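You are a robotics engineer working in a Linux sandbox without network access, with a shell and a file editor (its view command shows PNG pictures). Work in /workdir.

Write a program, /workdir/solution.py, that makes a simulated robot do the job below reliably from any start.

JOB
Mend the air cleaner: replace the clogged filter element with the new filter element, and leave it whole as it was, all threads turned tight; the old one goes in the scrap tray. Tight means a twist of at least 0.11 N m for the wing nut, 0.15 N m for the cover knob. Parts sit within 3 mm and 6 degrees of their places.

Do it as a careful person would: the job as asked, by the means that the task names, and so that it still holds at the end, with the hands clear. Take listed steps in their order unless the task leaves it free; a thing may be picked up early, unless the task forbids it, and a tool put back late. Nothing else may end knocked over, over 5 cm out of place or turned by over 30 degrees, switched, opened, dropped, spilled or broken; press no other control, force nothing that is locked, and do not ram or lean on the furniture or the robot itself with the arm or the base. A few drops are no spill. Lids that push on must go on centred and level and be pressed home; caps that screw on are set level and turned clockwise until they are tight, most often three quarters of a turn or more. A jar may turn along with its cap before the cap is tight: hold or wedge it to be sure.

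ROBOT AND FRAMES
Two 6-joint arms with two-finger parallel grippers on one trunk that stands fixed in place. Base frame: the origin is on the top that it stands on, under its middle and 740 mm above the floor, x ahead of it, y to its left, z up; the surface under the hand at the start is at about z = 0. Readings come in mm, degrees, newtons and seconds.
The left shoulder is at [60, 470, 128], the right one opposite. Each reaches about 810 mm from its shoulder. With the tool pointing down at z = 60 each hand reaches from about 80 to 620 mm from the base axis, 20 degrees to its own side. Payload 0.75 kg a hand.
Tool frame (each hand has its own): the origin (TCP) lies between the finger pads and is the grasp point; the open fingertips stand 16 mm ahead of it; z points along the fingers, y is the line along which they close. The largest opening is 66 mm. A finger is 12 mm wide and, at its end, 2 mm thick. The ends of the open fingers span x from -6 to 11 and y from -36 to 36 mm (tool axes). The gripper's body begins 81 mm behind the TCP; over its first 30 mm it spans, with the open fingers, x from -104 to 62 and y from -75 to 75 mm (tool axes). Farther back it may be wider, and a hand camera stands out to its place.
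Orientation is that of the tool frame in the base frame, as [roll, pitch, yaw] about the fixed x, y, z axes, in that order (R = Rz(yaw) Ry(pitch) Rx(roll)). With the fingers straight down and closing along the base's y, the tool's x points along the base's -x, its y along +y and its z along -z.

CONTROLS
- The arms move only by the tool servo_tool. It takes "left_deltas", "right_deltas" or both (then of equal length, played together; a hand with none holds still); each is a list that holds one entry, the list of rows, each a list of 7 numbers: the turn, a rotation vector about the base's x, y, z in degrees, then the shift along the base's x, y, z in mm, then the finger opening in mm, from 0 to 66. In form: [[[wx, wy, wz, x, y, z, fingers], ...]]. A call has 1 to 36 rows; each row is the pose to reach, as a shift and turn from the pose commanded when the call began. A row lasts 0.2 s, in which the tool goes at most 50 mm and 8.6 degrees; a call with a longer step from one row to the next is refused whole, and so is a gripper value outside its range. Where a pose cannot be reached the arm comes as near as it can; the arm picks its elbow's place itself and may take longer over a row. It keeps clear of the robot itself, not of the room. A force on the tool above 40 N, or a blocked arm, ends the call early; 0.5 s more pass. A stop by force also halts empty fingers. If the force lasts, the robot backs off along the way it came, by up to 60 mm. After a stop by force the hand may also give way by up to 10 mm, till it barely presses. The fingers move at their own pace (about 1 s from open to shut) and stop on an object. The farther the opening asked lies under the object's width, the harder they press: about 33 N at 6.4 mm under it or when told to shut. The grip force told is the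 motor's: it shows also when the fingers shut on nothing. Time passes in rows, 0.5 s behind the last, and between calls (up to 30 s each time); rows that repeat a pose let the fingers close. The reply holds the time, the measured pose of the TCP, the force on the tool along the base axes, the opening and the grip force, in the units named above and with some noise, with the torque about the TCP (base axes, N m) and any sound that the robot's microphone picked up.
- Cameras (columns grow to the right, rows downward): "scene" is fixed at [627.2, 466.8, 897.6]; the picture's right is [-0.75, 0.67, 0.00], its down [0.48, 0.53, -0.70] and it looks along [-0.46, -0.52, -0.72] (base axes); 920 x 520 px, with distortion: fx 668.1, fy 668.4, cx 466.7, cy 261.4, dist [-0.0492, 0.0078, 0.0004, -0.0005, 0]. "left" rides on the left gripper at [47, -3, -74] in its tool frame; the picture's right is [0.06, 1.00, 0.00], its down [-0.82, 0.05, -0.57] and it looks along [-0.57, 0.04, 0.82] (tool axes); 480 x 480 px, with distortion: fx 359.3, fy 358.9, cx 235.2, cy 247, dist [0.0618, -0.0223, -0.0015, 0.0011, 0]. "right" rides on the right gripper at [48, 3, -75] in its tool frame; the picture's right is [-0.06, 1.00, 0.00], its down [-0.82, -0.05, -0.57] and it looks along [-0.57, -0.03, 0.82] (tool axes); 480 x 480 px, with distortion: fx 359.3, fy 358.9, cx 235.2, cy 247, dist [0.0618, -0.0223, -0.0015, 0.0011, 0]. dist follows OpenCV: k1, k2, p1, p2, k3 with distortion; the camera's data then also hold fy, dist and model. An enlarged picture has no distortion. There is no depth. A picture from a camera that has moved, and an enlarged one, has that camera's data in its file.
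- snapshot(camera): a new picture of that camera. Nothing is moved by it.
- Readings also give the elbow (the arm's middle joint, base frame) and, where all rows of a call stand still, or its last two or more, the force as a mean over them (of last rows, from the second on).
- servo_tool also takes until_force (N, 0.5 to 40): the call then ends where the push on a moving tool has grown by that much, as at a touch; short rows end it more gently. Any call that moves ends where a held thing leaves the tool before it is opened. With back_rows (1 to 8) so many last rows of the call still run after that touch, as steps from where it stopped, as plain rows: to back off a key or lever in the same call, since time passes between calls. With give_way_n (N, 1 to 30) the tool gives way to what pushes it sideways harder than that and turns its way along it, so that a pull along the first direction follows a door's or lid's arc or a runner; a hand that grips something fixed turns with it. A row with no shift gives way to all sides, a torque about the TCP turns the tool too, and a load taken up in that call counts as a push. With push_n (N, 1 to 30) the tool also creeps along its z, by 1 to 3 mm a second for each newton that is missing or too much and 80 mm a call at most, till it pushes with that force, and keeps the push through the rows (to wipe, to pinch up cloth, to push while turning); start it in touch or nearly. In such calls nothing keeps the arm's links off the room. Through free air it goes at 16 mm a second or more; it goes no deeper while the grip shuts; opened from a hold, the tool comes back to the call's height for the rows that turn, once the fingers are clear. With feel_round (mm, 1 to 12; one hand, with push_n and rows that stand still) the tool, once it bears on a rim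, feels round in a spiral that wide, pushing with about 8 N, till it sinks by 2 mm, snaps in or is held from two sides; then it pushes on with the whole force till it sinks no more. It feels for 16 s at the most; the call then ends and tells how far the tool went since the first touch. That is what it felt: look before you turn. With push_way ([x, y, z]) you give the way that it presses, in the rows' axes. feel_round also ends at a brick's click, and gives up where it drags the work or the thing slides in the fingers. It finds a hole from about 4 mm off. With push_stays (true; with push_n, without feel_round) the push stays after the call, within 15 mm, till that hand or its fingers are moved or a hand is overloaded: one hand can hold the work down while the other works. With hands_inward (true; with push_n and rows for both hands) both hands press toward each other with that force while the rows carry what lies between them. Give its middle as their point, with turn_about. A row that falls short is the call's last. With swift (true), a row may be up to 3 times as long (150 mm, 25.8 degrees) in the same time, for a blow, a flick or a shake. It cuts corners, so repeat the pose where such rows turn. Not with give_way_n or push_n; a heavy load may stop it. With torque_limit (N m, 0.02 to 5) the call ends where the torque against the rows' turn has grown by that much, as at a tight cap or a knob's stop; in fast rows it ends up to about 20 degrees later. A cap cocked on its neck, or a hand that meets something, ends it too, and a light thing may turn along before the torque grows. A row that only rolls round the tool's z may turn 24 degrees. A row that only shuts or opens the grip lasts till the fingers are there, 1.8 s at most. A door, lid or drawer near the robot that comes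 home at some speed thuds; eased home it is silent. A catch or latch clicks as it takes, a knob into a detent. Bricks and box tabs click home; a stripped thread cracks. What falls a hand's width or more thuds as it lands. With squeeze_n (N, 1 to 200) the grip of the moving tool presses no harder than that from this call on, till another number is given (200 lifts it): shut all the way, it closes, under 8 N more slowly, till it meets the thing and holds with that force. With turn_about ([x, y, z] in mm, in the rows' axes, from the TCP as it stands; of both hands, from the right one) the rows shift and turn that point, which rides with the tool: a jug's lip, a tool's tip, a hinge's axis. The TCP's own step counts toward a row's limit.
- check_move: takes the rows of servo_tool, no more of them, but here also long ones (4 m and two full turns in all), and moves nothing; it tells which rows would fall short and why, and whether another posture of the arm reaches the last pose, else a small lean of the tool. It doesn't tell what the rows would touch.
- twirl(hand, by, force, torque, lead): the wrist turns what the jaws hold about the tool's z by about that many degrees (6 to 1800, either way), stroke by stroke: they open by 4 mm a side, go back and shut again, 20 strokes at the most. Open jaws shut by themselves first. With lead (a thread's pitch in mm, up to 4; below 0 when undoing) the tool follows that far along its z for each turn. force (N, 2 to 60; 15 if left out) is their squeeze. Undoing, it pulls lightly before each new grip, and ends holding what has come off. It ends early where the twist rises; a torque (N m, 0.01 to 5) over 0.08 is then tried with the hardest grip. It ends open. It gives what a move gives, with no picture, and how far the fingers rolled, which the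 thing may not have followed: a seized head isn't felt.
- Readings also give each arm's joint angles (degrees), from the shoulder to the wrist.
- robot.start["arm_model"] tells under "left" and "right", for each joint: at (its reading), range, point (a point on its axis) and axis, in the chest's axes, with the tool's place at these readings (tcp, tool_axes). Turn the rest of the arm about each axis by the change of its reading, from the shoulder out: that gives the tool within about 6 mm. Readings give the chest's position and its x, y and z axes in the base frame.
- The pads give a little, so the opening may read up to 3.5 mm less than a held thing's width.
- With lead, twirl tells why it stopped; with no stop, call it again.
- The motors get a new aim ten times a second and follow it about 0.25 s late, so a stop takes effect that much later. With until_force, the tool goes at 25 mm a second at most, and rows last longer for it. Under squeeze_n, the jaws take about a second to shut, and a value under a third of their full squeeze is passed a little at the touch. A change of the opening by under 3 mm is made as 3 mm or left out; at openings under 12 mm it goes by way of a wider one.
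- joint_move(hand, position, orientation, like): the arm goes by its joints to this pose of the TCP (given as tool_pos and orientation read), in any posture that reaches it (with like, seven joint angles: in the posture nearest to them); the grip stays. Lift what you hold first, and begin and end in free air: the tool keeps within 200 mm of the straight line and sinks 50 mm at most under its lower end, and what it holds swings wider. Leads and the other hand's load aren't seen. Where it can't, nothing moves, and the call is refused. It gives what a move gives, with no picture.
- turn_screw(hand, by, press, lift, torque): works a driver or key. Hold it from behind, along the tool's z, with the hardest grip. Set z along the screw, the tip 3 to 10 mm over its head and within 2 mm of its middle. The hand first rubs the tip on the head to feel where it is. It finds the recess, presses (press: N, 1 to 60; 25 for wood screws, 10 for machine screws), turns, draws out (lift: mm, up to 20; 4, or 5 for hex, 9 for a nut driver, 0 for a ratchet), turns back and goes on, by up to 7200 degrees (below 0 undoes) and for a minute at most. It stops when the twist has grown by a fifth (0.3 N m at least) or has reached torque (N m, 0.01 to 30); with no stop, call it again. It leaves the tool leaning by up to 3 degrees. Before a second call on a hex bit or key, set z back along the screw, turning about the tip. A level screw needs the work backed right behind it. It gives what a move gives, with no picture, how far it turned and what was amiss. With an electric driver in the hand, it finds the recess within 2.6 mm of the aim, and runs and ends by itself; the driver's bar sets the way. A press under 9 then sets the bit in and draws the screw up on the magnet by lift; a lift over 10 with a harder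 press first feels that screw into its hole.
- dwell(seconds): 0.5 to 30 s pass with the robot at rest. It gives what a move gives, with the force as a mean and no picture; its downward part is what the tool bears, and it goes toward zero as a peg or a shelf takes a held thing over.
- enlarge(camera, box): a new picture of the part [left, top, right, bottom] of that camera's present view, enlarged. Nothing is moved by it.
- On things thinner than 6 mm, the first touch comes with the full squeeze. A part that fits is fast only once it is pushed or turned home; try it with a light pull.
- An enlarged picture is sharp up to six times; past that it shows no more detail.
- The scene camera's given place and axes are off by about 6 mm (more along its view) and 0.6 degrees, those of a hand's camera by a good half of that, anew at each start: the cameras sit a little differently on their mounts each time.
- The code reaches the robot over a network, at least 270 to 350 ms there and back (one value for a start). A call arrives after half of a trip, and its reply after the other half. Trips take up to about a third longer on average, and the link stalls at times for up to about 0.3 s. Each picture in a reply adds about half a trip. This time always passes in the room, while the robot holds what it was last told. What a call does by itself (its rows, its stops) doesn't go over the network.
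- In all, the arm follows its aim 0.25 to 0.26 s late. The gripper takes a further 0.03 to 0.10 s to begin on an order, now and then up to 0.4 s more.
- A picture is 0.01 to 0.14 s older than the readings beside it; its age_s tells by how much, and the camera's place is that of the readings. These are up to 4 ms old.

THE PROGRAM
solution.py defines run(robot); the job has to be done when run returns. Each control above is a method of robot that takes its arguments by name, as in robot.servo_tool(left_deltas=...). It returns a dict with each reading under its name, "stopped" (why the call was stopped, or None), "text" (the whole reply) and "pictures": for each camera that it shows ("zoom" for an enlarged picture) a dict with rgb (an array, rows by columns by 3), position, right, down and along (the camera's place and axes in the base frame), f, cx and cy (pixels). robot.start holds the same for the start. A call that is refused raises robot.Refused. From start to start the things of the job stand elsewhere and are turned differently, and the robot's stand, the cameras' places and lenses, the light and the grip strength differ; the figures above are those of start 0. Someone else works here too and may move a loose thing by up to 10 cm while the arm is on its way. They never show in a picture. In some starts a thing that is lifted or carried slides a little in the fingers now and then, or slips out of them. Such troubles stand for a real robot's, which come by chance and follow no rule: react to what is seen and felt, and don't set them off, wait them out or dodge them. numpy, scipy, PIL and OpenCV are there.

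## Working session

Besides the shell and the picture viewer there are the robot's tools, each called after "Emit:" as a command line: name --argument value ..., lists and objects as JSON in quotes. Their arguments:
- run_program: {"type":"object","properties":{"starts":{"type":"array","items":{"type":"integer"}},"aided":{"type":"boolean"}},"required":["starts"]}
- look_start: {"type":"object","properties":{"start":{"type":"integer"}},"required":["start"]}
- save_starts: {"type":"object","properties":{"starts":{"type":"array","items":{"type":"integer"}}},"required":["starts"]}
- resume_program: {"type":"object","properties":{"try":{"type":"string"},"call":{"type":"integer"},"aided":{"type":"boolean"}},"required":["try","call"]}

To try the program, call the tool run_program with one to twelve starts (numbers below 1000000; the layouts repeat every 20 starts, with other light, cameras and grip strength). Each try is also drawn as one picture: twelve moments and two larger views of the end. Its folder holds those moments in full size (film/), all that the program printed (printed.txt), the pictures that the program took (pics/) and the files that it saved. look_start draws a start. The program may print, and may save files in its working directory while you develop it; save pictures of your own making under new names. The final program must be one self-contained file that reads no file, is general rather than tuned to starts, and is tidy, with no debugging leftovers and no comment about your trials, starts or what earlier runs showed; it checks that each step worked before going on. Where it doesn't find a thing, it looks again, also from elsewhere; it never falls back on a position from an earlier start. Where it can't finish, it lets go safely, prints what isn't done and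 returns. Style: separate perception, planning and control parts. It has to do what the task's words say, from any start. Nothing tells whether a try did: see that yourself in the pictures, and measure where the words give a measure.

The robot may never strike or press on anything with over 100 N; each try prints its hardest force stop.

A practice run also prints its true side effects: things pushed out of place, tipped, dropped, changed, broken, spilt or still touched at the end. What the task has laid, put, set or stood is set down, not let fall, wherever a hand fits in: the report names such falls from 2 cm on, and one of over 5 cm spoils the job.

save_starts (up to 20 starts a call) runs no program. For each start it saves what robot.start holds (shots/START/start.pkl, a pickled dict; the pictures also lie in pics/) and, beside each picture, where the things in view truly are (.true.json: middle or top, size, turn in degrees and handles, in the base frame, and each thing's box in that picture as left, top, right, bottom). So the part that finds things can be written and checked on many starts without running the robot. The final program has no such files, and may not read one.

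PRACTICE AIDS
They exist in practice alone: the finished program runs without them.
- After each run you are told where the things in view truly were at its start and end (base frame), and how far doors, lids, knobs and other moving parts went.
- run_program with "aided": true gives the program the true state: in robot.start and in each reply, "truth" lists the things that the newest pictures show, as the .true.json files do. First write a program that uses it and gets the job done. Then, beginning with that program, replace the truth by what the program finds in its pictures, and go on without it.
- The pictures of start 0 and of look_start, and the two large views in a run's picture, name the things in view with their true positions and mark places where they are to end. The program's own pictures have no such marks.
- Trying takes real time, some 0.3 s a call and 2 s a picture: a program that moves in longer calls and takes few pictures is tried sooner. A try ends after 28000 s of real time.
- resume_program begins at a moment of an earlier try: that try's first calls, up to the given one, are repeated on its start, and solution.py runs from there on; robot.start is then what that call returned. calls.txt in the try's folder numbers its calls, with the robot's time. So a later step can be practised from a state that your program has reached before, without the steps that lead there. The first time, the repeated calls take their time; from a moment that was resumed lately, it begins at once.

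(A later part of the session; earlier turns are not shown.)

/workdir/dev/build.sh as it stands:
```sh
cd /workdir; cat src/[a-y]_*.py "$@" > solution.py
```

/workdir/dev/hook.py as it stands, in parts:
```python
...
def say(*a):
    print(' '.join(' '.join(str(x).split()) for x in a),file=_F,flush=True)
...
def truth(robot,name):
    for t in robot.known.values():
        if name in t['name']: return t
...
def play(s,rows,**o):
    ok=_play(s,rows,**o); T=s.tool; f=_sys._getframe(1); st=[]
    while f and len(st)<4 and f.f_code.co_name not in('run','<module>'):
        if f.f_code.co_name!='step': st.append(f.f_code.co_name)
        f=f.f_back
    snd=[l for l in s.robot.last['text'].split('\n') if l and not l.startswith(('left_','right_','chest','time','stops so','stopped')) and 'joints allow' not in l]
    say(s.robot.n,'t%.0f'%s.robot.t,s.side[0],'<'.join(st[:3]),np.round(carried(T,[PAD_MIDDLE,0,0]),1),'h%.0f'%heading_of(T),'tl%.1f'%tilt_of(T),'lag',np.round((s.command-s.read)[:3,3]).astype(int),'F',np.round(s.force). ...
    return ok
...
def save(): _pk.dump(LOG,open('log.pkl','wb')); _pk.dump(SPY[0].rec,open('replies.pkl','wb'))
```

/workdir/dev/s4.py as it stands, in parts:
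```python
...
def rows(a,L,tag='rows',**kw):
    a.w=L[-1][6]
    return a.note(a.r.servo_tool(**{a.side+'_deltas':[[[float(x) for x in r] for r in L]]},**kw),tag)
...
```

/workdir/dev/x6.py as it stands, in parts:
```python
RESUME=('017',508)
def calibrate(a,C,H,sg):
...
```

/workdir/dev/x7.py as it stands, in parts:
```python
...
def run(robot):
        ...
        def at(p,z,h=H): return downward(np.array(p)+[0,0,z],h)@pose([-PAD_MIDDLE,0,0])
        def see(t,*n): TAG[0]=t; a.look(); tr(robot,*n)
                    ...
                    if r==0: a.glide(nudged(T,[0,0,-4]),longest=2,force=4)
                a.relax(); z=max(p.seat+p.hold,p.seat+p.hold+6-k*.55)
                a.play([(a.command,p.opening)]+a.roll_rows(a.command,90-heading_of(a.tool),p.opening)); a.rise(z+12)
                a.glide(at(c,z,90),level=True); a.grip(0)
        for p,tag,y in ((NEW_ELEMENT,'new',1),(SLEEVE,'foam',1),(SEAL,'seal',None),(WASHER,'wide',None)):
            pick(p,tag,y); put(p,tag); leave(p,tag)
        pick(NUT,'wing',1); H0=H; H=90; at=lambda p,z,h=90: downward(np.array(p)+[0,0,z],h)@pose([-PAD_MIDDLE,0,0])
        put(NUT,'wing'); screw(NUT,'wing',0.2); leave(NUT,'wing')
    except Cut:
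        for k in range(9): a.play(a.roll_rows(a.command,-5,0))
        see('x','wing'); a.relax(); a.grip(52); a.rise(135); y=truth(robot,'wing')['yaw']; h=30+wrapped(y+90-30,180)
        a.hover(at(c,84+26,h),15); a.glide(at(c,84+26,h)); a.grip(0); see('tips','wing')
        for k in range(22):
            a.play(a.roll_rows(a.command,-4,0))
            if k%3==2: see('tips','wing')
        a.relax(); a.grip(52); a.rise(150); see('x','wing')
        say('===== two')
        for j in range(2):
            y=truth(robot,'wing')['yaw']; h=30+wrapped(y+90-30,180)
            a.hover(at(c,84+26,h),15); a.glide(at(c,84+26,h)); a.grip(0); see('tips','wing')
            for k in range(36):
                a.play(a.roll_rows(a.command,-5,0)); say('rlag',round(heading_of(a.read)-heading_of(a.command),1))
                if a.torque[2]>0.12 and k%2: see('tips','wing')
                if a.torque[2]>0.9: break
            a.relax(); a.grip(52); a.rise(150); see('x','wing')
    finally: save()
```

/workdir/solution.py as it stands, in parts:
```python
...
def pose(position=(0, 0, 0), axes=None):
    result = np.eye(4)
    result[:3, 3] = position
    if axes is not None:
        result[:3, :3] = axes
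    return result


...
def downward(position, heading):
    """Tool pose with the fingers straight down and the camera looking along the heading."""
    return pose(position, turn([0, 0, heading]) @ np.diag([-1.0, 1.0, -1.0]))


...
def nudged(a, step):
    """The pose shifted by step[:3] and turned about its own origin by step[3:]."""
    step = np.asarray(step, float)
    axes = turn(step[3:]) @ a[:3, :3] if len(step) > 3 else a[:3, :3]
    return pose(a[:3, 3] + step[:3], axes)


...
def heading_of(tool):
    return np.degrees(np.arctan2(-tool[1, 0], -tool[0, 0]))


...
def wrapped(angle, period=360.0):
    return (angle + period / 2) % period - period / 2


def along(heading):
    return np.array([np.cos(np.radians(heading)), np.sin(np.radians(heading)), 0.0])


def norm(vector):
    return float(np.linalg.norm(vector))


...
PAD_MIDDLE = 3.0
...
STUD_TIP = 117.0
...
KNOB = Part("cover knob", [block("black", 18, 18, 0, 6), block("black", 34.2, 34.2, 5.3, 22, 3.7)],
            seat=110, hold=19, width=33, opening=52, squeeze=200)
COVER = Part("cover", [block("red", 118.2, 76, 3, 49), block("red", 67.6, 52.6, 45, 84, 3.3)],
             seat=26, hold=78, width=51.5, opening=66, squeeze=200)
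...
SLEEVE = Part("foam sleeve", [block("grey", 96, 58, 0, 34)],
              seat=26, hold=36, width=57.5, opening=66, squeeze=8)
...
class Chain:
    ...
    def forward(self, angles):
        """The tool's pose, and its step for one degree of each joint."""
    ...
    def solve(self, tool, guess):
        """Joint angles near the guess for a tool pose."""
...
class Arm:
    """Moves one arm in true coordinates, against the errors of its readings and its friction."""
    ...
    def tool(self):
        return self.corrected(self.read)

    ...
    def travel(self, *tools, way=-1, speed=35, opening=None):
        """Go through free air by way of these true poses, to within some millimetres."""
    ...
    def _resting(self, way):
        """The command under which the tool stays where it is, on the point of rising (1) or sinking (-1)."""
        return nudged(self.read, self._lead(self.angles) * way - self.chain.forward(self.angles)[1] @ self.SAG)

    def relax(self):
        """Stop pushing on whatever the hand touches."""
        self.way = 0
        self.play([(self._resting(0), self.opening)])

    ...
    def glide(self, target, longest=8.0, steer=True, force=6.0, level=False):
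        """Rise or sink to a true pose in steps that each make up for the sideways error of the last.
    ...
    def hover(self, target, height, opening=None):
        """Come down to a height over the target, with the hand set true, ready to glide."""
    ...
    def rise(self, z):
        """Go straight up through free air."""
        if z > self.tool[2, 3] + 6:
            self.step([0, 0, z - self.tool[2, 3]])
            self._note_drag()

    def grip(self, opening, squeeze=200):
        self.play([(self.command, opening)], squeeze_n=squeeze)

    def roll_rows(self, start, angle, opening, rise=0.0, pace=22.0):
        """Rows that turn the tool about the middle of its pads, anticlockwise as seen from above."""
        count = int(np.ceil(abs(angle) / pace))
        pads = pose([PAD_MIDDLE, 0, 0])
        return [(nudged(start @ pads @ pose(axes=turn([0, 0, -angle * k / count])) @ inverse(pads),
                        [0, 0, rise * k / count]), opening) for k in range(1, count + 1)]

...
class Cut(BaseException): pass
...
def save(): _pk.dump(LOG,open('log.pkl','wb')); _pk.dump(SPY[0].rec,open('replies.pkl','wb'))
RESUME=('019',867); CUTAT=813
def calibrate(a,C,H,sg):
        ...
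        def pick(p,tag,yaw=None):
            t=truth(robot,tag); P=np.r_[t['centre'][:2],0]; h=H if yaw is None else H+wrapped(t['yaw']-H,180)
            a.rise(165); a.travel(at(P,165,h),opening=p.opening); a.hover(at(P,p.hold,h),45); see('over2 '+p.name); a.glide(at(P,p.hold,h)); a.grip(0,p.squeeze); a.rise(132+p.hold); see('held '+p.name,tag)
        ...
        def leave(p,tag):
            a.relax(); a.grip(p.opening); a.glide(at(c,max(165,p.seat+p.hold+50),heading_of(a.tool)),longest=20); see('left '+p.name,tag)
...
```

View /tmp/a.png

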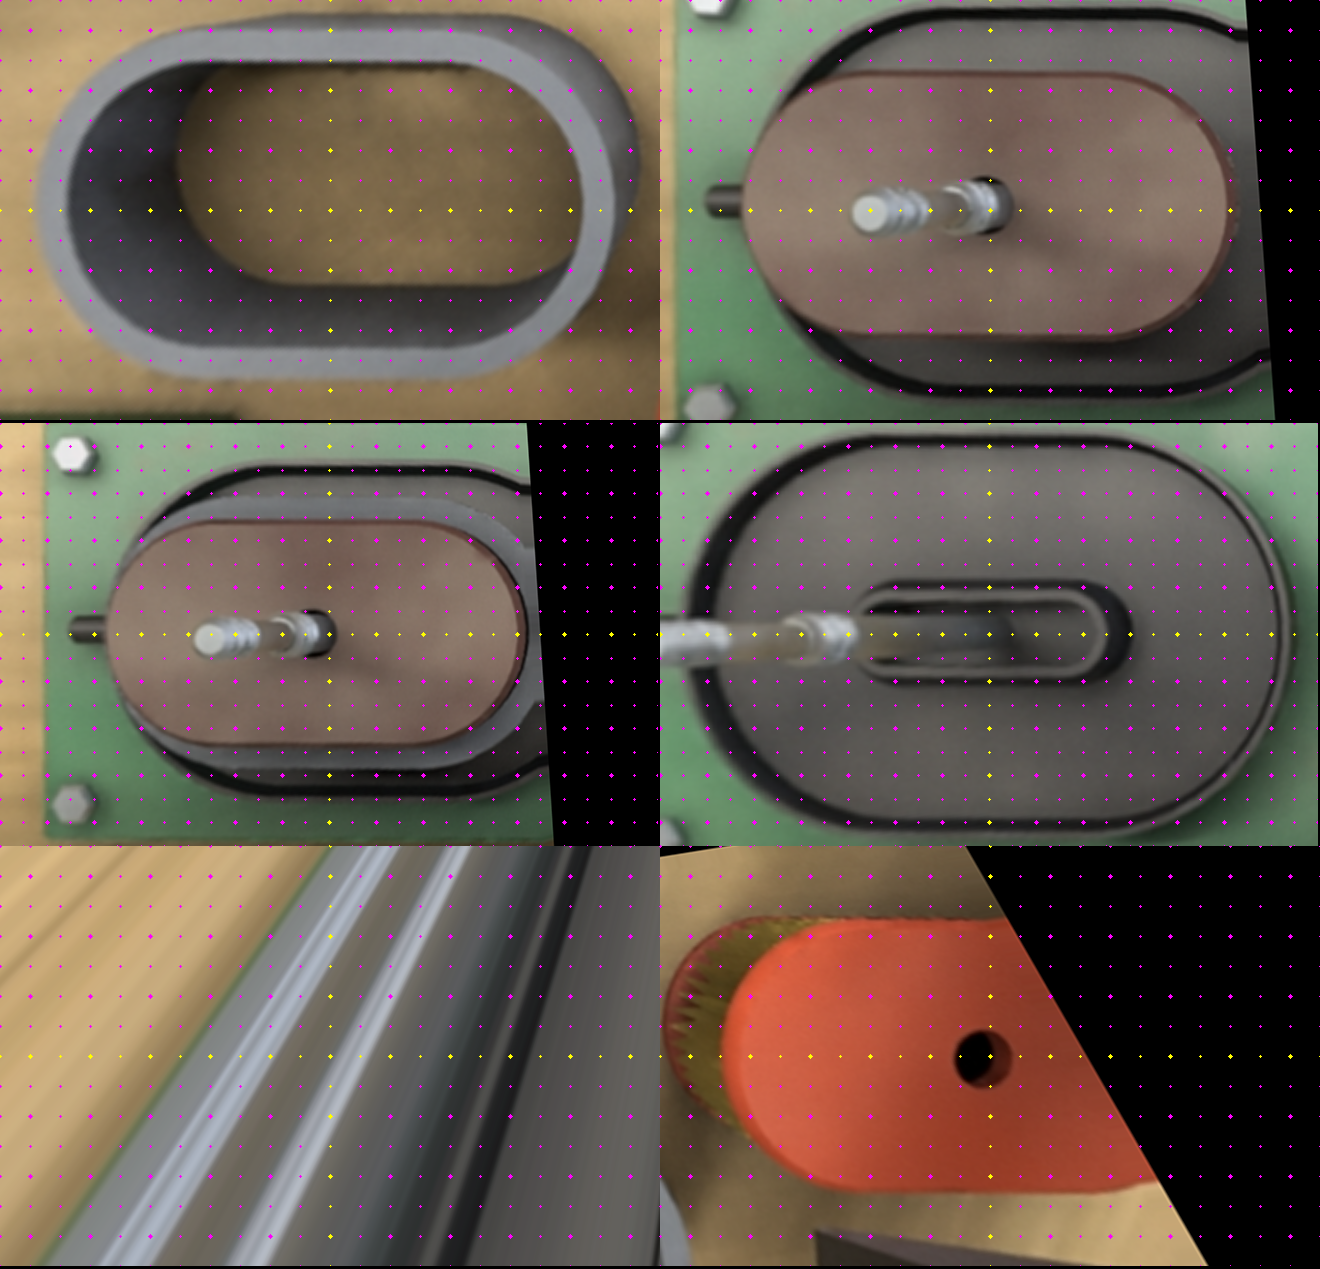

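```bash
cd /workdir; sed -n 84,92p /tmp/r.txt | cut -c1-120; python3 - <<'E'
s=open('dev/x6.py').read().replace("RESUME=('017',508)","RESUME=('018',586); CUTAT=586")
s=s.replace("    finally: save()","""    except Cut:
        p=SLEEVE; E=np.r_[truth(robot,'new')['centre'][:2],0]; rng=np.random.default_rng(0)
        def lead(d):
            J=a.chain.forward(a.angles)[1]; r=np.linalg.lstsq(J,np.r_[d/norm(d),0,0,0],rcond=1e-6)[0]
            return J@(np.array([.12,.8,.55,0,.3,0])*np.clip(r/0.04,-1,1))
        def wiggle(size,press=3.0):
            base=nudged(a._resting(0),[0,0,-press]); rows=[]; last=np.zeros(3)
            for k in range(1,33):
                s_=k/32; r=size*min(s_*1.2,(1-s_)*6); x=r*along(45*k); rows.append((nudged(nudged(base,lead(x-last+[0,0,-.1])),np.r_[x,0,0,1.2*np.sin(k*1.3)*(k<31)]),a.opening)); last=x
            a.play(rows); a.way=0
        for m in ('wiggle','feel'):
          for off in ((0,0),(1.5,0),(0,-1.5),(-1.5,1.5),(0,2.5),(-2.5,0),(2,-2)):
            a.glide(at(E,72+p.hold+25),force=9); T=at(E+[*off,0],72+p.hold); a.hover(T,12); r=a.glide(nudged(T,[0,0,-8]),longest=4,force=4); n=0
            while r>2 and n<2:
                n+=1
                if m=='wiggle': wiggle(2.5+n*0.7)
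                else:
                    a.play([(a.command,a.opening)]*2,push_n=5,feel_round=4); say('TEXT',robot.last['text'][-420:]); a.command=a._resting(-1); a.way=0
                    a.play([(nudged(a.command,[0,0,-4]),a.opening)],until_force=0.5)
                r=a.glide(nudged(T,[0,0,-8]),longest=4,force=4,steer=False)
            say('RESULT',m,off,n,round(r,1)); see('x','foam','new')
    finally: save()""")
open('dev/x7.py','w').write(s)
E
sh dev/build.sh dev/hook.py dev/x7.py; python3 -m py_compile solution.py
```

```text
590 t782 l glide<put [179.6 20.9 128.3] h-90 tl0.2 lag [ 1 -3 -4] F [ 1 -2 4] Tz 0.03 w 43.0  
591 t782 l glide<put [179.8 19.3 123. ] h-90 tl0.2 lag [ 1 -3 -5] F [ 0 -2 4] Tz 0.02 w 43.0  
592 t784 l glide<put [179.8 19.4 116.6] h-90 tl0.2 lag [ 2 -2 -5] F [ 0 -3 4] Tz 0.0 w 43.1  
593 t785 l glide<put [179.4 21.1 109.9] h-90 tl0.2 lag [ 2 -3 -4] F [ 1 -3 4] Tz 0.04 w 43.0  
594 t786 l glide<put [179.8 19.9 105.5] h-90 tl0.2 lag [ 2 -3 -6] F [ 0 -1 7] Tz 0.04 w 43.1  
595 t787 l glide<put [179.8 19.2 102.8] h-90 tl0.5 lag [ 3 -2 -9] F [ 0 -4 10] Tz 0.02 w 43.3  
seat 44.81887415321991 40.81887415321991
TRUE foam sleeve [180.0, 19.0, 89.0] yaw -90.0 tilt 0 [72.0, 106.0]
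597 t788 l relax<leave [179.3 20.4 102.4] h-90 tl0.1 lag [ 1 -2 3] F [ 2 -5 1] Tz 0.01 w 43.1  
```

Emit:
resume_program --try "018_start4" --call 586 --aided true

```text
start 4: the program ran to its end; ended at 1025 s after 224 calls; force stops 0; side effects: ac foam is still touched; picture: runs/021_start4/film.png
truly, at the start (base frame, mm): new filter element middle [121.0, 232.0, 23.0], turned 24.0 degrees; air cleaner cover middle [180.0, 20.0, 68.0], turned -90.0 degrees; cover knob middle [180.0, 20.0, 121.0], turned -90.0 degrees; scrap top [300.0, -250.0, 4.0], turned -90.0 degrees; scrap tray middle [300.0, -250.0, 15.0], turned -90.0 degrees; leaflet middle [571.0, -17.0, 133.0], turned -96.0 degrees
truly, at the end (base frame, mm): new filter element middle [180.0, 19.0, 49.0], turned 90.0 degrees; foam sleeve middle [182.0, 17.0, 89.0], turned -90.0 degrees; sealing washer middle [216.0, 170.0, 4.0], turned -90.0 degrees; air cleaner cover middle [301.0, 321.0, 42.0], turned -90.0 degrees; cover knob middle [302.0, 59.0, 11.0], turned 111.0 degrees; clogged filter element middle [219.0, 280.0, 23.0], turned -90.0 degrees; scrap top [300.0, -250.0, 4.0], turned -90.0 degrees; scrap tray middle [300.0, -250.0, 15.0], turned -90.0 degrees; leaflet middle [571.0, -17.0, 133.0], turned -96.0 degrees
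```

```bash
cd /workdir; sed -n '/===== cut/,$p' runs/021_start4/dev.txt > /tmp/r.txt; grep -E "RESULT|TRUE foam|wiggle" /tmp/r.txt | cut -c1-110; grep -B1 -A1 TEXT /tmp/r.txt | head -8 | cut -c1-600
```

```text
598 t800 l wiggle [180.3 21.6 103. ] h-90 tl0.2 lag [ 0 -4 6] F [ 4 -14 1] Tz 0.02 w 43.1  
600 t809 l wiggle [179.3 22.9 100.1] h-91 tl0.2 lag [ 0 -3 6] F [ 4 -16 1] Tz -0.01 w 43.1  
RESULT wiggle (0, 0) 2 0.0
TRUE foam sleeve [179.0, 23.0, 89.0] yaw -90.0 tilt 0 [72.0, 106.0]
RESULT wiggle (1.5, 0) 0 0.0
TRUE foam sleeve [182.0, 19.0, 89.0] yaw -89.0 tilt 0 [72.0, 106.0]
RESULT wiggle (0, -1.5) 0 0.0
TRUE foam sleeve [180.0, 17.0, 89.0] yaw -90.0 tilt 0 [72.0, 106.0]
RESULT wiggle (-1.5, 1.5) 0 0.0
TRUE foam sleeve [179.0, 20.0, 89.0] yaw -90.0 tilt 0 [72.0, 106.0]
RESULT wiggle (0, 2.5) 0 0.0
TRUE foam sleeve [180.0, 22.0, 89.0] yaw -89.0 tilt 0 [72.0, 107.0]
RESULT wiggle (-2.5, 0) 0 0.0
TRUE foam sleeve [179.0, 20.0, 90.0] yaw -90.0 tilt 0 [72.0, 107.0]
RESULT wiggle (2, -2) 0 0.0
TRUE foam sleeve [182.0, 17.0, 89.0] yaw -89.0 tilt 0 [72.0, 106.0]
RESULT feel (0, 0) 0 0.0
TRUE foam sleeve [180.0, 19.0, 89.0] yaw -90.0 tilt 0 [72.0, 106.0]
RESULT feel (1.5, 0) 0 0.0
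TRUE foam sleeve [182.0, 19.0, 89.0] yaw -90.0 tilt 0 [72.0, 107.0]
RESULT feel (0, -1.5) 0 0.0
TRUE foam sleeve [180.0, 18.0, 89.0] yaw -90.0 tilt 0 [72.0, 106.0]
RESULT feel (-1.5, 1.5) 0 0.0
TRUE foam sleeve [179.0, 20.0, 89.0] yaw -89.0 tilt 0 [72.0, 107.0]
RESULT feel (0, 2.5) 0 0.0
TRUE foam sleeve [180.0, 21.0, 89.0] yaw -89.0 tilt 1 [72.0, 107.0]
RESULT feel (-2.5, 0) 0 0.0
TRUE foam sleeve [178.0, 19.0, 89.0] yaw -90.0 tilt 0 [72.0, 106.0]
RESULT feel (2, -2) 0 0.0
TRUE foam sleeve [182.0, 17.0, 89.0] yaw -90.0 tilt 0 [72.0, 106.0]
```

```bash
cd /workdir; grep -E "grip<(pick|off)" runs/018_start4/dev.txt | cut -c1-120; tail -1 runs/020_start4/calls.txt
python3 - <<'E'
s=open('runs/020_start4/solution.py').read().replace("RESUME=('019',867)","RESUME=('020',979)")
s=s.replace("    finally: save()","""        say('===== three')
        def crank(top,n,stepd=6):
            for k in range(n):
                a.play(a.roll_rows(a.command,-stepd,a.opening)); say('CR',round(heading_of(a.tool)),a.torque[2],round(heading_of(a.read)-heading_of(a.command),1),a.width,[l for l in robot.last['text'].split('\\n') if 'sound' in l or 'heard' in l])
                if a.torque[2]>top: break
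        a.travel(at(c,160,0),opening=22)
        for j in range(2):
            y=truth(robot,'wing')['yaw']; h=10+wrapped(y-10,180)
            a.hover(at(c,84+18.7,h),30); a.glide(at(c,84+18.7,h)); a.grip(0); crank(0.9,22); see('x','wing'); a.play(a.roll_rows(a.command,15,0)); a.relax(); a.grip(22); a.rise(160); see('x','wing')
        H=-90; at=lambda p,z,h=-90: downward(np.array(p)+[0,0,z],h)@pose([-PAD_MIDDLE,0,0])
        pick(COVER,'cleaner cover',1); a.travel(at(c,140+78)); a.hover(at(c,STUD_TIP+78),14); say('cover',a.glide(at(c,26+78+10),longest=6),a.glide(at(c,26+78-4),longest=4,force=5),a.tool[2,3]-104); see('x','cleaner cover'); leave(COVER,'cleaner cover')
        pick(KNOB,'knob'); a.travel(at(c,165,90)); a.hover(at(c,116+19,90),14); say('knob',a.glide(at(c,116+19-8,90),longest=4,force=4),a.tool[2,3]-19); see('x','knob')
        for k in range(16):
            ok=a.play(a.roll_rows(a.command,-180,0,-1,pace=15),torque_limit=0.1); see('turn','knob')
            if not ok: break
            if k<2:
                T=a.tool; r=a.glide(nudged(T,[0,0,4]),longest=2,steer=False,force=4); say('pull',r)
                if r==0: a.glide(nudged(T,[0,0,-4]),longest=2,force=4)
            a.relax(); a.play([(a.command,46)]+a.roll_rows(a.command,90-heading_of(a.tool),46)); a.hover(at(c,129,90),8); a.glide(at(c,129,90)); a.grip(0)
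        for j in range(2):
            a.relax(); a.play([(a.command,46)]+a.roll_rows(a.command,60-heading_of(a.tool),46)); a.hover(at(c,129,60),8); a.glide(at(c,129,60)); a.grip(0); see('x','knob'); crank(0.9,24); see('x','knob')
        leave(KNOB,'knob')
    finally: save()""")
open('solution.py','w').write(s)
E
python3 -m py_compile solution.py
```

```text
149 t222 l grip<off [179.9 19. 104.3] h-90 tl0.3 lag [ 1 -3 -4] F [-1 6 1] Tz 0.02 w 51.2  
331 t479 l grip<off [179.1 20.4 94.6] h-90 tl0.4 lag [ 2 -3 -2] F [-1 1 4] Tz 0.0 w 34.0  
373 t528 l grip<off [180.1 20.7 89.3] h-90 tl0.4 lag [ 3 -2 -3] F [ 1 -5 6] Tz 0.01 w 27.4  
418 t579 l grip<off [180.7 20.5 62. ] h-89 tl0.2 lag [ 2 -3 -3] F [ 1 -4 6] Tz 0.0 w 57.4  
467 t634 l grip<off [180.4 20.5 72.2] h-90 tl0.2 lag [ 3 -3 -3] F [0 0 5] Tz -0.01 w 44.6  
522 t702 l grip<pick [120.9 231.7 46.8] h-156 tl0.4 lag [ 2 -3 -6] F [ 1 -5 7] Tz 0.01 w 44.6  
572 t760 l grip<pick [ 70.3 145.4 35.1] h-90 tl0.4 lag [ 3 -3 -5] F [ 1 -3 4] Tz 0.05 w 51.3  
618 t813 l grip<pick [215.2 170.1 17.3] h-90 tl0.3 lag [ 2 -2 -6] F [ 1 -2 5] Tz 0.06 w 26.5  
665 t866 l grip<pick [288.7 202.1 16.5] h-90 tl0.3 lag [ 3 -3 -6] F [0 0 7] Tz 0.01 w 33.8  
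709 t916 l grip<pick [290.7 127.4 17.3] h-113 tl0.4 lag [ 3 -3 -4] F [0 1 4] Tz 0.06 w 15.4  
979 1276.3 s snapshot
```

Emit:
resume_program --try "020_start4" --call 979 --aided true

```text
start 4: the program crashed; ended at 1320 s after 33 calls; force stops 0; side effects: none; picture: runs/022_start4/film.png
truly, at the start (base frame, mm): new filter element middle [121.0, 232.0, 23.0], turned 24.0 degrees; air cleaner cover middle [180.0, 20.0, 68.0], turned -90.0 degrees; cover knob middle [180.0, 20.0, 121.0], turned -90.0 degrees; scrap top [300.0, -250.0, 4.0], turned -90.0 degrees; scrap tray middle [300.0, -250.0, 15.0], turned -90.0 degrees; leaflet middle [571.0, -17.0, 133.0], turned -96.0 degrees
truly, at the end (base frame, mm): new filter element middle [181.0, 20.0, 49.0], turned 90.0 degrees; foam sleeve middle [181.0, 20.0, 43.0], turned -90.0 degrees; wide washer middle [180.0, 19.0, 82.0], turned -155.0 degrees; air cleaner cover middle [301.0, 321.0, 42.0], turned -90.0 degrees; wing nut middle [180.0, 20.0, 93.0], turned 33.0 degrees; cover knob middle [302.0, 59.0, 11.0], turned 111.0 degrees; clogged filter element middle [219.0, 280.0, 23.0], turned -90.0 degrees; scrap top [300.0, -250.0, 4.0], turned -90.0 degrees; scrap tray middle [300.0, -250.0, 15.0], turned -90.0 degrees; leaflet middle [571.0, -17.0, 133.0], turned -96.0 degrees
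Traceback (most recent call last):
  File "solution.py", line 695, in run
    put(NUT,'wing'); screw(NUT,'wing',0.2); leave(NUT,'wing')
                     ~~~~~^^^^^^^^^^^^^^^^
  File "solution.py", line 684, in screw
    ok=a.play(n,torque_limit=limit); see('turn '+p.name,tag)
  File "solution.py", line 603, in play
    ok=_play(s,rows,**o); T=s.tool; f=_sys._getframe(1); st=[]
  File "solution.py", line 458, in play
    self._note(self.robot.servo_tool(**{f"{self.side}_deltas": [deltas]}, **options))
               ~~~~~~~~~~~~~~~~~~~~~^^^^^^^^^^^^^^^^^^^^^^^^^^^^^^^^^^^^^^^^^^^^^^^^
  File "solution.py", line 586, in f
    if s.n==CUTAT and not CUT: CUT.append(1); say('===== cut'); raise Cut()
                                                                ^^^^^^^^^^^
<run_path>.Cut

During handling of the above exception, another exception occurred:

Traceback (most recent call last):
  File "solution.py", line 721, in run
    a.hover(at(c,84+18.7,h),30); a.glide(at(c,84+18.7,h)); a.grip(0); crank(0.9,22); see('x','wing'); a.play(a.roll_rows(a.command,15,0)); a.relax(); a.grip(22); a.rise(160); see('x','wing')
                                                                                                                                           ~~~~~~~^^
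  File "solution.py", line 490, in relax
    self.play([(self._resting(0), self.opening)])
    ~~~~~~~~~^^^^^^^^^^^^^^^^^^^^^^^^^^^^^^^^^^^^
  File "solution.py", line 603, in play
    ok=_play(s,rows,**o); T=s.tool; f=_sys._getframe(1); st=[]
  File "solution.py", line 458, in play
    self._note(self.robot.servo_tool(**{f"{self.side}_deltas": [deltas]}, **options))
               ~~~~~~~~~~~~~~~~~~~~~^^^^^^^^^^^^^^^^^^^^^^^^^^^^^^^^^^^^^^^^^^^^^^^^
  File "solution.py", line 587, in f
    r=s.old[s.n] if s.n<len(s.old) else getattr(s.r,name)(**kw)
                                        ~~~~~~~~~~~~~~~~~^^^^^^
Refused: row 1 steps farther than a row can; nothing moved
```

```bash
cd /workdir; sed -n '/===== three/,$p' runs/022_start4/dev.txt > /tmp/r.txt; grep -E "^(CR|TRUE|cover|knob|pull)|stopped" /tmp/r.txt | sed 's/ \[\]$//; s/^CR//' | cut -c1-260 | tr '\n' '|' | fold -w 5000; cat runs/022_start4/printed.txt | tail -5
```

```text
 114 0.0 197.8 5.9| 114 0.05 203.9 5.9| 114 0.04 209.9 5.8| 114 0.1 215.7 5.8| 114 0.06 221.5 5.7| 113 0.04 227.4 5.6| 113 0.1 233.2 5.6| 113 0.12 239.1 5.6| 113 0.06 244.9 5.5| 113 0.1 250.8 5.4| 112 0.14 256.7 5.4| 112 0.05 262.3 5.4| 112 0.08 268.3 5.4| 111 0.11 273.9 5.4| 111 0.02 279.5 5.4| 111 0.04 285.4 5.4| 111 0.08 -68.8 5.4| 110 0.01 -63.2 5.3| 110 0.04 -57.7 5.4| 110 0.0 -52.0 5.5| 110 0.03 -46.1 5.5| 109 0.04 -40.7 5.5|TRUE wing nut [180.0, 20.0, 93.0] yaw 33.0 tilt 0 [84.0, 102.0]|    return self._answer()
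           ~~~~~~~~~~~~^^
Refused: row 1 steps farther than a row can; nothing moved
```

```bash
cd /workdir; sed -i "s/        a.travel(at(c,160,0),opening=22)/        a.play(a.roll_rows(a.command,100,52)); a.travel(at(c,160,0),opening=22)/" solution.py; python3 -m py_compile solution.py
```

```text
(no output)
```

Emit:
resume_program --try "020_start4" --call 979 --aided true

```text
start 4: the program ran to its end; ended at 1701 s after 320 calls; force stops 1, the hardest at 40 N; side effects: none; picture: runs/023_start4/film.png
truly, at the start (base frame, mm): new filter element middle [121.0, 232.0, 23.0], turned 24.0 degrees; air cleaner cover middle [180.0, 20.0, 68.0], turned -90.0 degrees; cover knob middle [180.0, 20.0, 121.0], turned -90.0 degrees; scrap top [300.0, -250.0, 4.0], turned -90.0 degrees; scrap tray middle [300.0, -250.0, 15.0], turned -90.0 degrees; leaflet middle [571.0, -17.0, 133.0], turned -96.0 degrees
truly, at the end (base frame, mm): air cleaner cover middle [180.0, 21.0, 68.0], turned -89.0 degrees; cover knob middle [180.0, 20.0, 121.0], turned -94.0 degrees; clogged filter element middle [219.0, 280.0, 23.0], turned -90.0 degrees; scrap top [300.0, -250.0, 4.0], turned -90.0 degrees; scrap tray middle [300.0, -250.0, 15.0], turned -90.0 degrees; leaflet middle [571.0, -17.0, 133.0], turned -96.0 degrees
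```

```bash
cd /workdir; sed -n '/===== three/,$p' runs/023_start4/dev.txt > /tmp/r.txt; grep -E "^(CR|TRUE|cover|knob|pull)|stopped" /tmp/r.txt | sed 's/ \[\]$//; s/^CR//' | cut -c1-260 | tr '\n' '|' | fold -w 5000; cat runs/023_start4/printed.txt | tail -3
```

```text
 29 0.06 0.7 15.3| 23 0.05 0.5 15.1| 17 0.04 0.6 14.7| 11 0.12 0.9 14.5| 6 0.24 1.5 14.5| 0 0.24 1.9 14.6| -6 0.26 1.6 14.8| -12 0.19 1.6 15.1| -18 0.2 1.6 15.3| -24 0.32 2.2 15.4| -30 0.3 2.3 15.4| -35 0.31 2.6 15.4| -41 0.33 2.5 15.4| -47 0.37 2.8 15.5| -52 0.45 3.3 15.5| -58 0.48 3.4 15.5| -64 0.51 3.8 15.6| -70 0.55 4.1 15.6| -75 0.61 4.5 15.6| -81 0.68 4.5 15.7| -87 0.72 4.9 15.7| -92 0.81 5.4 15.8|TRUE wing nut [180.0, 20.0, 93.0] yaw -53.0 tilt 0 [84.0, 102.0]|TRUE wing nut [180.0, 20.0, 93.0] yaw -54.0 tilt 0 [84.0, 102.0]| -59 0.08 1.1 15.3| -66 -0.03 0.4 15.0| -72 -0.02 0.5 14.6| -77 0.13 1.3 14.5| -82 0.22 1.7 14.7| -88 0.18 1.6 15.1| -93 0.44 2.8 15.6| -98 0.51 4.3 16.2| -103 0.74 5.1 16.3| -109 0.76 5.2 16.4| -114 0.81 5.5 16.5| -119 0.96 6.6 16.5|TRUE wing nut [180.0, 20.0, 93.0] yaw -77.0 tilt 0 [84.0, 102.0]|TRUE wing nut [180.0, 20.0, 93.0] yaw -79.0 tilt 0 [84.0, 102.0]|TRUE air cleaner cover [306.0, 316.0, 182.0] yaw -91.0 tilt 2 [138.0, 226.0]|cover 0.0 3.8829567876123576 -0.11704321238764237|TRUE air cleaner cover [180.0, 21.0, 68.0] yaw -89.0 tilt 0 [26.0, 110.0]|TRUE air cleaner cover [180.0, 21.0, 68.0] yaw -89.0 tilt 0 [26.0, 110.0]|TRUE cover knob [304.0, 53.0, 146.0] yaw 111.0 tilt 1 [134.0, 157.0]|knob 7.8065196052724275 115.80651960527243|TRUE cover knob [180.0, 20.0, 127.0] yaw -68.0 tilt 0 [116.0, 138.0]|TRUE cover knob [180.0, 20.0, 127.0] yaw 113.0 tilt 0 [115.0, 138.0]|pull 3.6404792508881485|TRUE cover knob [180.0, 20.0, 126.0] yaw -66.0 tilt 0 [115.0, 137.0]|pull 3.828817151107529|TRUE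 cover knob [180.0, 20.0, 126.0] yaw 113.0 tilt 0 [114.0, 137.0]|TRUE cover knob [180.0, 20.0, 125.0] yaw -66.0 tilt 0 [114.0, 136.0]|TRUE cover knob [180.0, 20.0, 125.0] yaw 114.0 tilt 0 [113.0, 136.0]|TRUE cover knob [180.0, 20.0, 124.0] yaw -66.0 tilt 0 [113.0, 135.0]|TRUE cover knob [180.0, 20.0, 124.0] yaw 114.0 tilt 0 [112.0, 135.0]|TRUE cover knob [180.0, 20.0, 123.0] yaw -66.0 tilt 0 [112.0, 134.0]|TRUE cover knob [180.0, 20.0, 123.0] yaw 114.0 tilt 0 [112.0, 134.0]|TRUE cover knob [180.0, 20.0, 122.0] yaw -66.0 tilt 0 [111.0, 133.0]|TRUE cover knob [180.0, 20.0, 122.0] yaw 114.0 tilt 0 [111.0, 133.0]|TRUE cover knob [180.0, 20.0, 121.0] yaw -65.0 tilt 0 [110.0, 132.0]|1235 t1633 l  [177.8 15.5 143.5] h84 tl1.6 lag [0 0 0] F [1 2 0] Tz -0.28 w 30.8 stopped in row 2 (left hand): the torque grew by the amount asked; the commanded pose is now the measured one |TRUE cover knob [180.0, 20.0, 121.0] yaw -75.0 tilt 0 [110.0, 132.0]|TRUE cover knob [180.0, 20.0, 121.0] yaw -74.0 tilt 0 [110.0, 132.0]| 58 0.42 4.3 34.4| 53 0.42 4.5 34.4| 46 0.32 3.6 34.0| 39 0.16 2.6 33.0| 34 0.25 3.6 32.1| 29 0.48 4.6 32.1| 23 0.64 5.2 32.3| 18 0.66 5.7 32.6| 11 0.58 5.0 33.2| 3 0.14 2.5 32.8| -3 0.28 3.0 31.9| -8 0.47 3.9 31.3| -14 0.55 4.3 31.0| -20 0.55 4.3 30.2| -23 0.96 7.1 30.1|TRUE cover knob [180.0, 20.0, 121.0] yaw -92.0 tilt 0 [110.0, 132.0]|TRUE cover knob [180.0, 20.0, 121.0] yaw -92.0 tilt 0 [110.0, 132.0]| 61 0.73 6.5 32.5| 55 0.73 6.5 33.6| 47 0.46 4.7 34.3| 40 0.34 3.9 34.4| 34 0.23 3.4 34.1| 27 0.11 2.5 33.2| 21 0.21 2.9 32.0| 17 0.55 4.9 31.9| 12 0.64 5.6 32.6| 5 0.57 5.0 33.3| -2 0.2 3.5 33.6| -9 0.33 3.1 32.2| -14 0.4 4.1 31.6| -19 0.55 4.6 31.2| -26 0.4 3.6 30.3|1284 t1685 l crank [168.1 26.8 135.7] h-30 tl4.3 lag [0 0 0] F [ 0 3 -2] Tz -0.21 w 29.1 stopped in row 1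 (left hand): the force on the tool passed its limit at 40 N (the readings are from after the | -30 -0.21 0.0 29.1| -35 -0.01 1.2 27.0| -40 0.11 2.4 25.4| -45 0.23 3.0 23.9| -51 0.38 3.9 22.7| -58 0.1 2.4 19.1| -63 0.13 3.0 16.1| -69 0.21 3.7 14.1| -75 0.23 3.6 12.5|TRUE cover knob [180.0, 20.0, 121.0] yaw -94.0 tilt 0 [110.0, 132.0]|1294 t1696 l relax<leave [178.6 43.9 136.5] h-74 tl8.0 lag [0 0 0] F [0 1 1] Tz -0.03 w 0.0 stopped in row 1 (left hand): the held thing left the tool; the commanded pose is now the measured one |TRUE cover knob [180.0, 20.0, 121.0] yaw -94.0 tilt 0 [110.0, 132.0]|
```

```bash
cd /workdir; awk '$1>=1207 && $1<=1246 && $2 ~ /^t/' runs/023_start4/dev.txt | cut -c1-110;  grep -iE "crack|click|thud|heard|sound" runs/023_start4/dev.txt | head -3 | cut -c1-300
```

```text
1207 t1588 l grip [178.3 17.2 142. ] h90 tl1.6 lag [ 3 -1 -1] F [-3 12 0] Tz 0.0 w 31.1  
1208 t1592 l  [180.4 19.8 141.5] h-89 tl1.0 lag [ 2 -5 -1] F [-2 6 5] Tz 0.02 w 31.1  
1210 t1594 l relax [180.3 19.8 141.5] h-89 tl0.8 lag [ 0 -1 3] F [ 2 -9 6] Tz 0.02 w 31.1  
1211 t1597 l  [178.7 21.6 143.9] h90 tl2.2 lag [ 0 -1 0] F [-3 10 -4] Tz -0.04 w 46.1  
1212 t1598 l travel<hover [179.3 20.2 146.8] h90 tl2.0 lag [ 1 -1 -2] F [-3 12 -4] Tz -0.01 w 46.1  
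1213 t1599 l hover [180.2 18.2 145. ] h90 tl1.5 lag [ 0 1 -7] F [ 0 -2 4] Tz 0.01 w 46.1  
1214 t1600 l hover [180.2 20.2 128.1] h90 tl1.5 lag [0 1 2] F [ 3 -11 2] Tz 0.01 w 46.1  
1215 t1601 l glide [182.3 17.6 143.9] h90 tl1.8 lag [-1 -1 -3] F [-3 13 -4] Tz 0.0 w 46.1  
1216 t1602 l grip [178.1 16.6 143.9] h90 tl1.8 lag [ 3 0 -3] F [-3 8 0] Tz -0.03 w 30.9  
1217 t1607 l  [180. 19.7 143.5] h-89 tl1.2 lag [ 3 -5 -3] F [-4 10 7] Tz 0.05 w 30.9  
1219 t1609 l relax [180.1 19.5 143.4] h-90 tl1.0 lag [ 0 -1 3] F [ 1 -7 7] Tz 0.01 w 30.8  
1220 t1612 l  [178.6 21.6 144.7] h90 tl2.2 lag [ 0 -1 1] F [ 0 5 -3] Tz -0.03 w 45.8  
1221 t1613 l travel<hover [179.1 18.9 147.5] h90 tl2.0 lag [ 2 0 -3] F [-3 12 -4] Tz 0.0 w 45.8  
1222 t1614 l hover [179.4 17.2 144.9] h90 tl1.6 lag [ 1 2 -7] F [ 0 -2 4] Tz 0.04 w 45.8  
1223 t1615 l hover [181. 20.2 126.1] h90 tl1.4 lag [0 2 4] F [ 3 -14 2] Tz -0.01 w 45.9  
1224 t1616 l glide [181.6 17.5 142.3] h91 tl1.5 lag [ 0 -1 -2] F [-3 12 -4] Tz -0.05 w 45.8  
1225 t1618 l grip [178.2 16.2 142.8] h90 tl1.5 lag [ 3 0 -2] F [-3 8 1] Tz 0.02 w 30.9  
1226 t1621 l  [180.2 20.4 141.6] h-89 tl1.1 lag [ 3 -6 -2] F [-3 9 8] Tz 0.13 w 31.0  
1228 t1623 l relax [180.2 20.3 141.6] h-89 tl0.8 lag [ 0 -1 3] F [ 2 -9 6] Tz 0.03 w 31.0  
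1229 t1626 l  [178.7 22.1 144.8] h90 tl2.1 lag [ 0 -1 0] F [-2 8 -3] Tz -0.01 w 46.0  
1230 t1627 l travel<hover [179.5 19.9 146.9] h90 tl2.0 lag [ 1 -1 -2] F [-4 13 -4] Tz 0.01 w 46.0  
1231 t1628 l hover [179.9 17.6 145.1] h90 tl1.6 lag [ 1 1 -7] F [ 1 -2 4] Tz -0.03 w 46.0  
1232 t1629 l hover [180.7 20.2 125.9] h90 tl1.4 lag [0 1 4] F [ 3 -14 2] Tz 0.01 w 46.0  
1233 t1630 l glide [182. 16.6 143.2] h91 tl1.5 lag [-1 0 -3] F [-3 12 -4] Tz -0.02 w 46.0  
1234 t1631 l grip [178.3 15.6 143.4] h90 tl1.6 lag [ 3 1 -3] F [-4 10 0] Tz 0.0 w 30.8  
1235 t1633 l  [177.8 15.5 143.5] h84 tl1.6 lag [0 0 0] F [1 2 0] Tz -0.28 w 30.8 stopped in row 2 (left hand):
1237 t1634 l relax [177.8 15.6 143.5] h84 tl1.7 lag [ 2 -2 3] F [ 0 -4 1] Tz -0.29 w 30.8  
1238 t1636 l  [179.7 14.8 143.6] h62 tl1.1 lag [ 0 -1 3] F [-1 6 -3] Tz -0.01 w 45.8  
1239 t1637 l travel<hover [180.7 18. 137.8] h62 tl1.0 lag [0 1 7] F [ 4 -16 1] Tz 0.0 w 45.8  
1240 t1638 l hover [180.5 17.7 133.5] h62 tl0.8 lag [0 1 4] F [ 3 -14 2] Tz -0.01 w 45.8  
1241 t1639 l hover [180.8 20.8 128.1] h60 tl0.4 lag [-1 0 6] F [ 4 -14 1] Tz -0.03 w 45.8  
1242 t1640 l glide [181. 18.5 130.8] h62 tl1.0 lag [ 0 -2 11] F [ 0 -1 -6] Tz -0.06 w 45.8  
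1243 t1642 l grip [177.9 19. 131.8] h62 tl1.0 lag [ 3 -3 10] F [-2 2 -3] Tz -0.07 w 34.4  
1245 t1643 l crank [177.9 19.1 131.8] h58 tl1.2 lag [ 3 -3 10] F [-2 1 -4] Tz 0.42 w 34.4  
1246 t1644 l crank [177.9 19.3 131.8] h53 tl1.4 lag [ 4 -3 10] F [-3 3 -3] Tz 0.42 w 34.4  
```

```bash
cd /tmp; cat > /tmp/t.py <<'E'
import re,pickle,numpy as np,cv2
s=open('/workdir/runs/023_start4/solution.py').read().replace("('020',979)","('023',1299)")
G={}; exec(s,G); Arm=G['Arm']; p0=Arm.play; D=[]
def play(a,rows,**o):
    q0=a.chain.solve(a.read,a.angles); c0=a.chain.solve(a.command,a.angles); ok=p0(a,rows,**o)
    if ok and a.side=='left': q=a.chain.solve(a.read,a.angles); D.append((a.robot.n,q0,q,c0,a.chain.solve(a.command,a.angles),len(rows),a.width,a.force,a.read[:3,3].copy(),a.chain.forward(q)[1]))
    return ok
Arm.play=play
class R:
    start={}; Refused=Exception
try: G['run'](R())
except Exception as e: print('end',repr(e))
pickle.dump(D,open('/tmp/D.pkl','wb'))
np.set_printoptions(precision=2,suppress=True,linewidth=200)
for d in D:
    if 1229<=d[0]<=1234 or 538<=d[0]<=543: print(d[0],'dq',(d[2]-d[1])[:5],'dcmd',(d[4]-d[3])[:5],'lag',(d[4]-d[2])[:5])
for d in D:
    if d[0] in(543,1232,522,665): print(d[8],'rate/mm up',np.linalg.solve(d[9],[0,0,1,0,0,0]).round(3)*10,'\n',d[9][:3,:5].T.round(1).tolist())
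im=np.full((640,1500,3),255,np.uint8)
for j in range(5):
    ox,oy=250+500*(j%3),160+320*(j//3); cv2.line(im,(ox-240,oy),(ox+240,oy),(200,200,200)); cv2.line(im,(ox,oy-155),(ox,oy+155),(200,200,200))
    for t in (-2,-1,1,2): cv2.line(im,(ox+t*80,oy-4),(ox+t*80,oy+4),(0,0,0)); cv2.line(im,(ox-4,oy+t*70),(ox+4,oy+t*70),(0,0,0))
    for d in D:
        x=np.clip((d[2]-d[1])[j],-2.9,2.9)+np.random.randn()*.01; y=np.clip((d[4]-d[2])[j],-2.2,2.2); cv2.circle(im,(int(ox+x*80),int(oy-y*70)),1,(200,0,0) if d[8][2]>90 else (0,0,220),-1)
cv2.imwrite('/tmp/a.png',im)
E
rm -f /tmp/a.png; python3 /tmp/t.py
```

```text
538 dq [-0.    0.    0.03 -0.   -0.04] dcmd [-0.01  0.09 -0.01  0.   -0.08] lag [ 0.01 -0.02  0.43 -0.2  -1.61]
539 dq [ 0.01 -0.01  0.8   0.01 -1.21] dcmd [-0.01  0.19  0.86 -0.01 -1.04] lag [-0.01  0.17  0.48 -0.22 -1.44]
540 dq [-0.06 -0.02  1.17  0.09 -1.12] dcmd [-0.03 -0.01  1.17 -0.01 -1.16] lag [ 0.03  0.18  0.49 -0.32 -1.48]
541 dq [ 0.03  0.08  1.   -0.1  -1.1 ] dcmd [-0.    0.19  0.86 -0.01 -1.05] lag [-0.01  0.3   0.35 -0.23 -1.43]
542 dq [ 0.03  0.26  0.64  0.02 -0.99] dcmd [ 0.    0.26  0.75 -0.01 -1.01] lag [-0.03  0.3   0.45 -0.26 -1.44]
543 dq [ 0.04  0.06  0.97 -0.03 -0.93] dcmd [-0.03  0.12  0.97 -0.01 -1.09] lag [-0.1   0.37  0.45 -0.23 -1.6 ]
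1229 dq [ 0.05 -0.15 -0.37 -0.65  2.07] dcmd [-0.21 -1.24  1.97  0.02 -0.82] lag [-0.23 -1.68  2.67  0.58 -3.6 ]
1230 dq [-0.01  0.33 -0.93 -0.07  0.48] dcmd [-0.06  0.81 -1.28 -0.2   0.86] lag [-0.29 -1.2   2.31  0.44 -3.21]
1231 dq [ 0.03  0.24 -0.06  0.01 -0.59] dcmd [-0.    0.19  1.04 -0.01 -1.24] lag [-0.31 -1.25  3.41  0.42 -3.85]
1232 dq [-0.35  0.04  3.65  0.42 -3.79] dcmd [-0.32 -1.27  3.61  0.52 -3.9 ] lag [-0.28 -2.56  3.37  0.52 -3.96]
1233 dq [ 0.08  0.29 -3.81 -0.3   3.56] dcmd [ 0.36  1.26 -4.08 -0.62  3.73] lag [ 0.   -1.59  3.09  0.2  -3.79]
1234 dq [ 0.47  0.07 -0.15 -0.03  0.17] dcmd [ 0. -0.  0. -0. -0.] lag [-0.47 -1.66  3.24  0.23 -3.97]
[119.8 223.6  47.5] rate/mm up [ 0.   -1.44 -0.92  0.08  2.36 -0.13] 
 [[-4.3, -1.0, -0.0], [-0.3, 1.4, -4.4], [-1.4, 6.6, -4.2], [-2.6, -0.5, -0.1], [-0.6, 3.4, -0.1]]
[178.3  10.9 135.6] rate/mm up [ 0.   -0.32 -1.42  0.01  1.75 -0.07] 
 [[-8.0, -2.1, -0.0], [0.0, -0.1, -8.3], [-1.0, 4.2, -5.3], [-3.3, -0.8, -0.1], [-0.8, 3.4, -0.1]]
[289.7 192.9  18.2] rate/mm up [ 0.   -1.24 -0.58  0.06  1.82 -0.1 ] 
 [[-4.8, -4.0, -0.0], [-1.2, 1.5, -6.3], [-4.3, 5.3, -4.2], [-2.1, -1.6, -0.1], [-2.1, 2.8, -0.1]]
[181.5  14.9 128.7] rate/mm up [ 0.   -0.35 -1.38  0.01  1.73 -0.08] 
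 [[-7.9, -2.1, -0.0], [0.0, -0.0, -8.2], [-1.0, 4.2, -5.2], [-3.3, -0.8, -0.2], [-0.8, 3.4, -0.0]]
```

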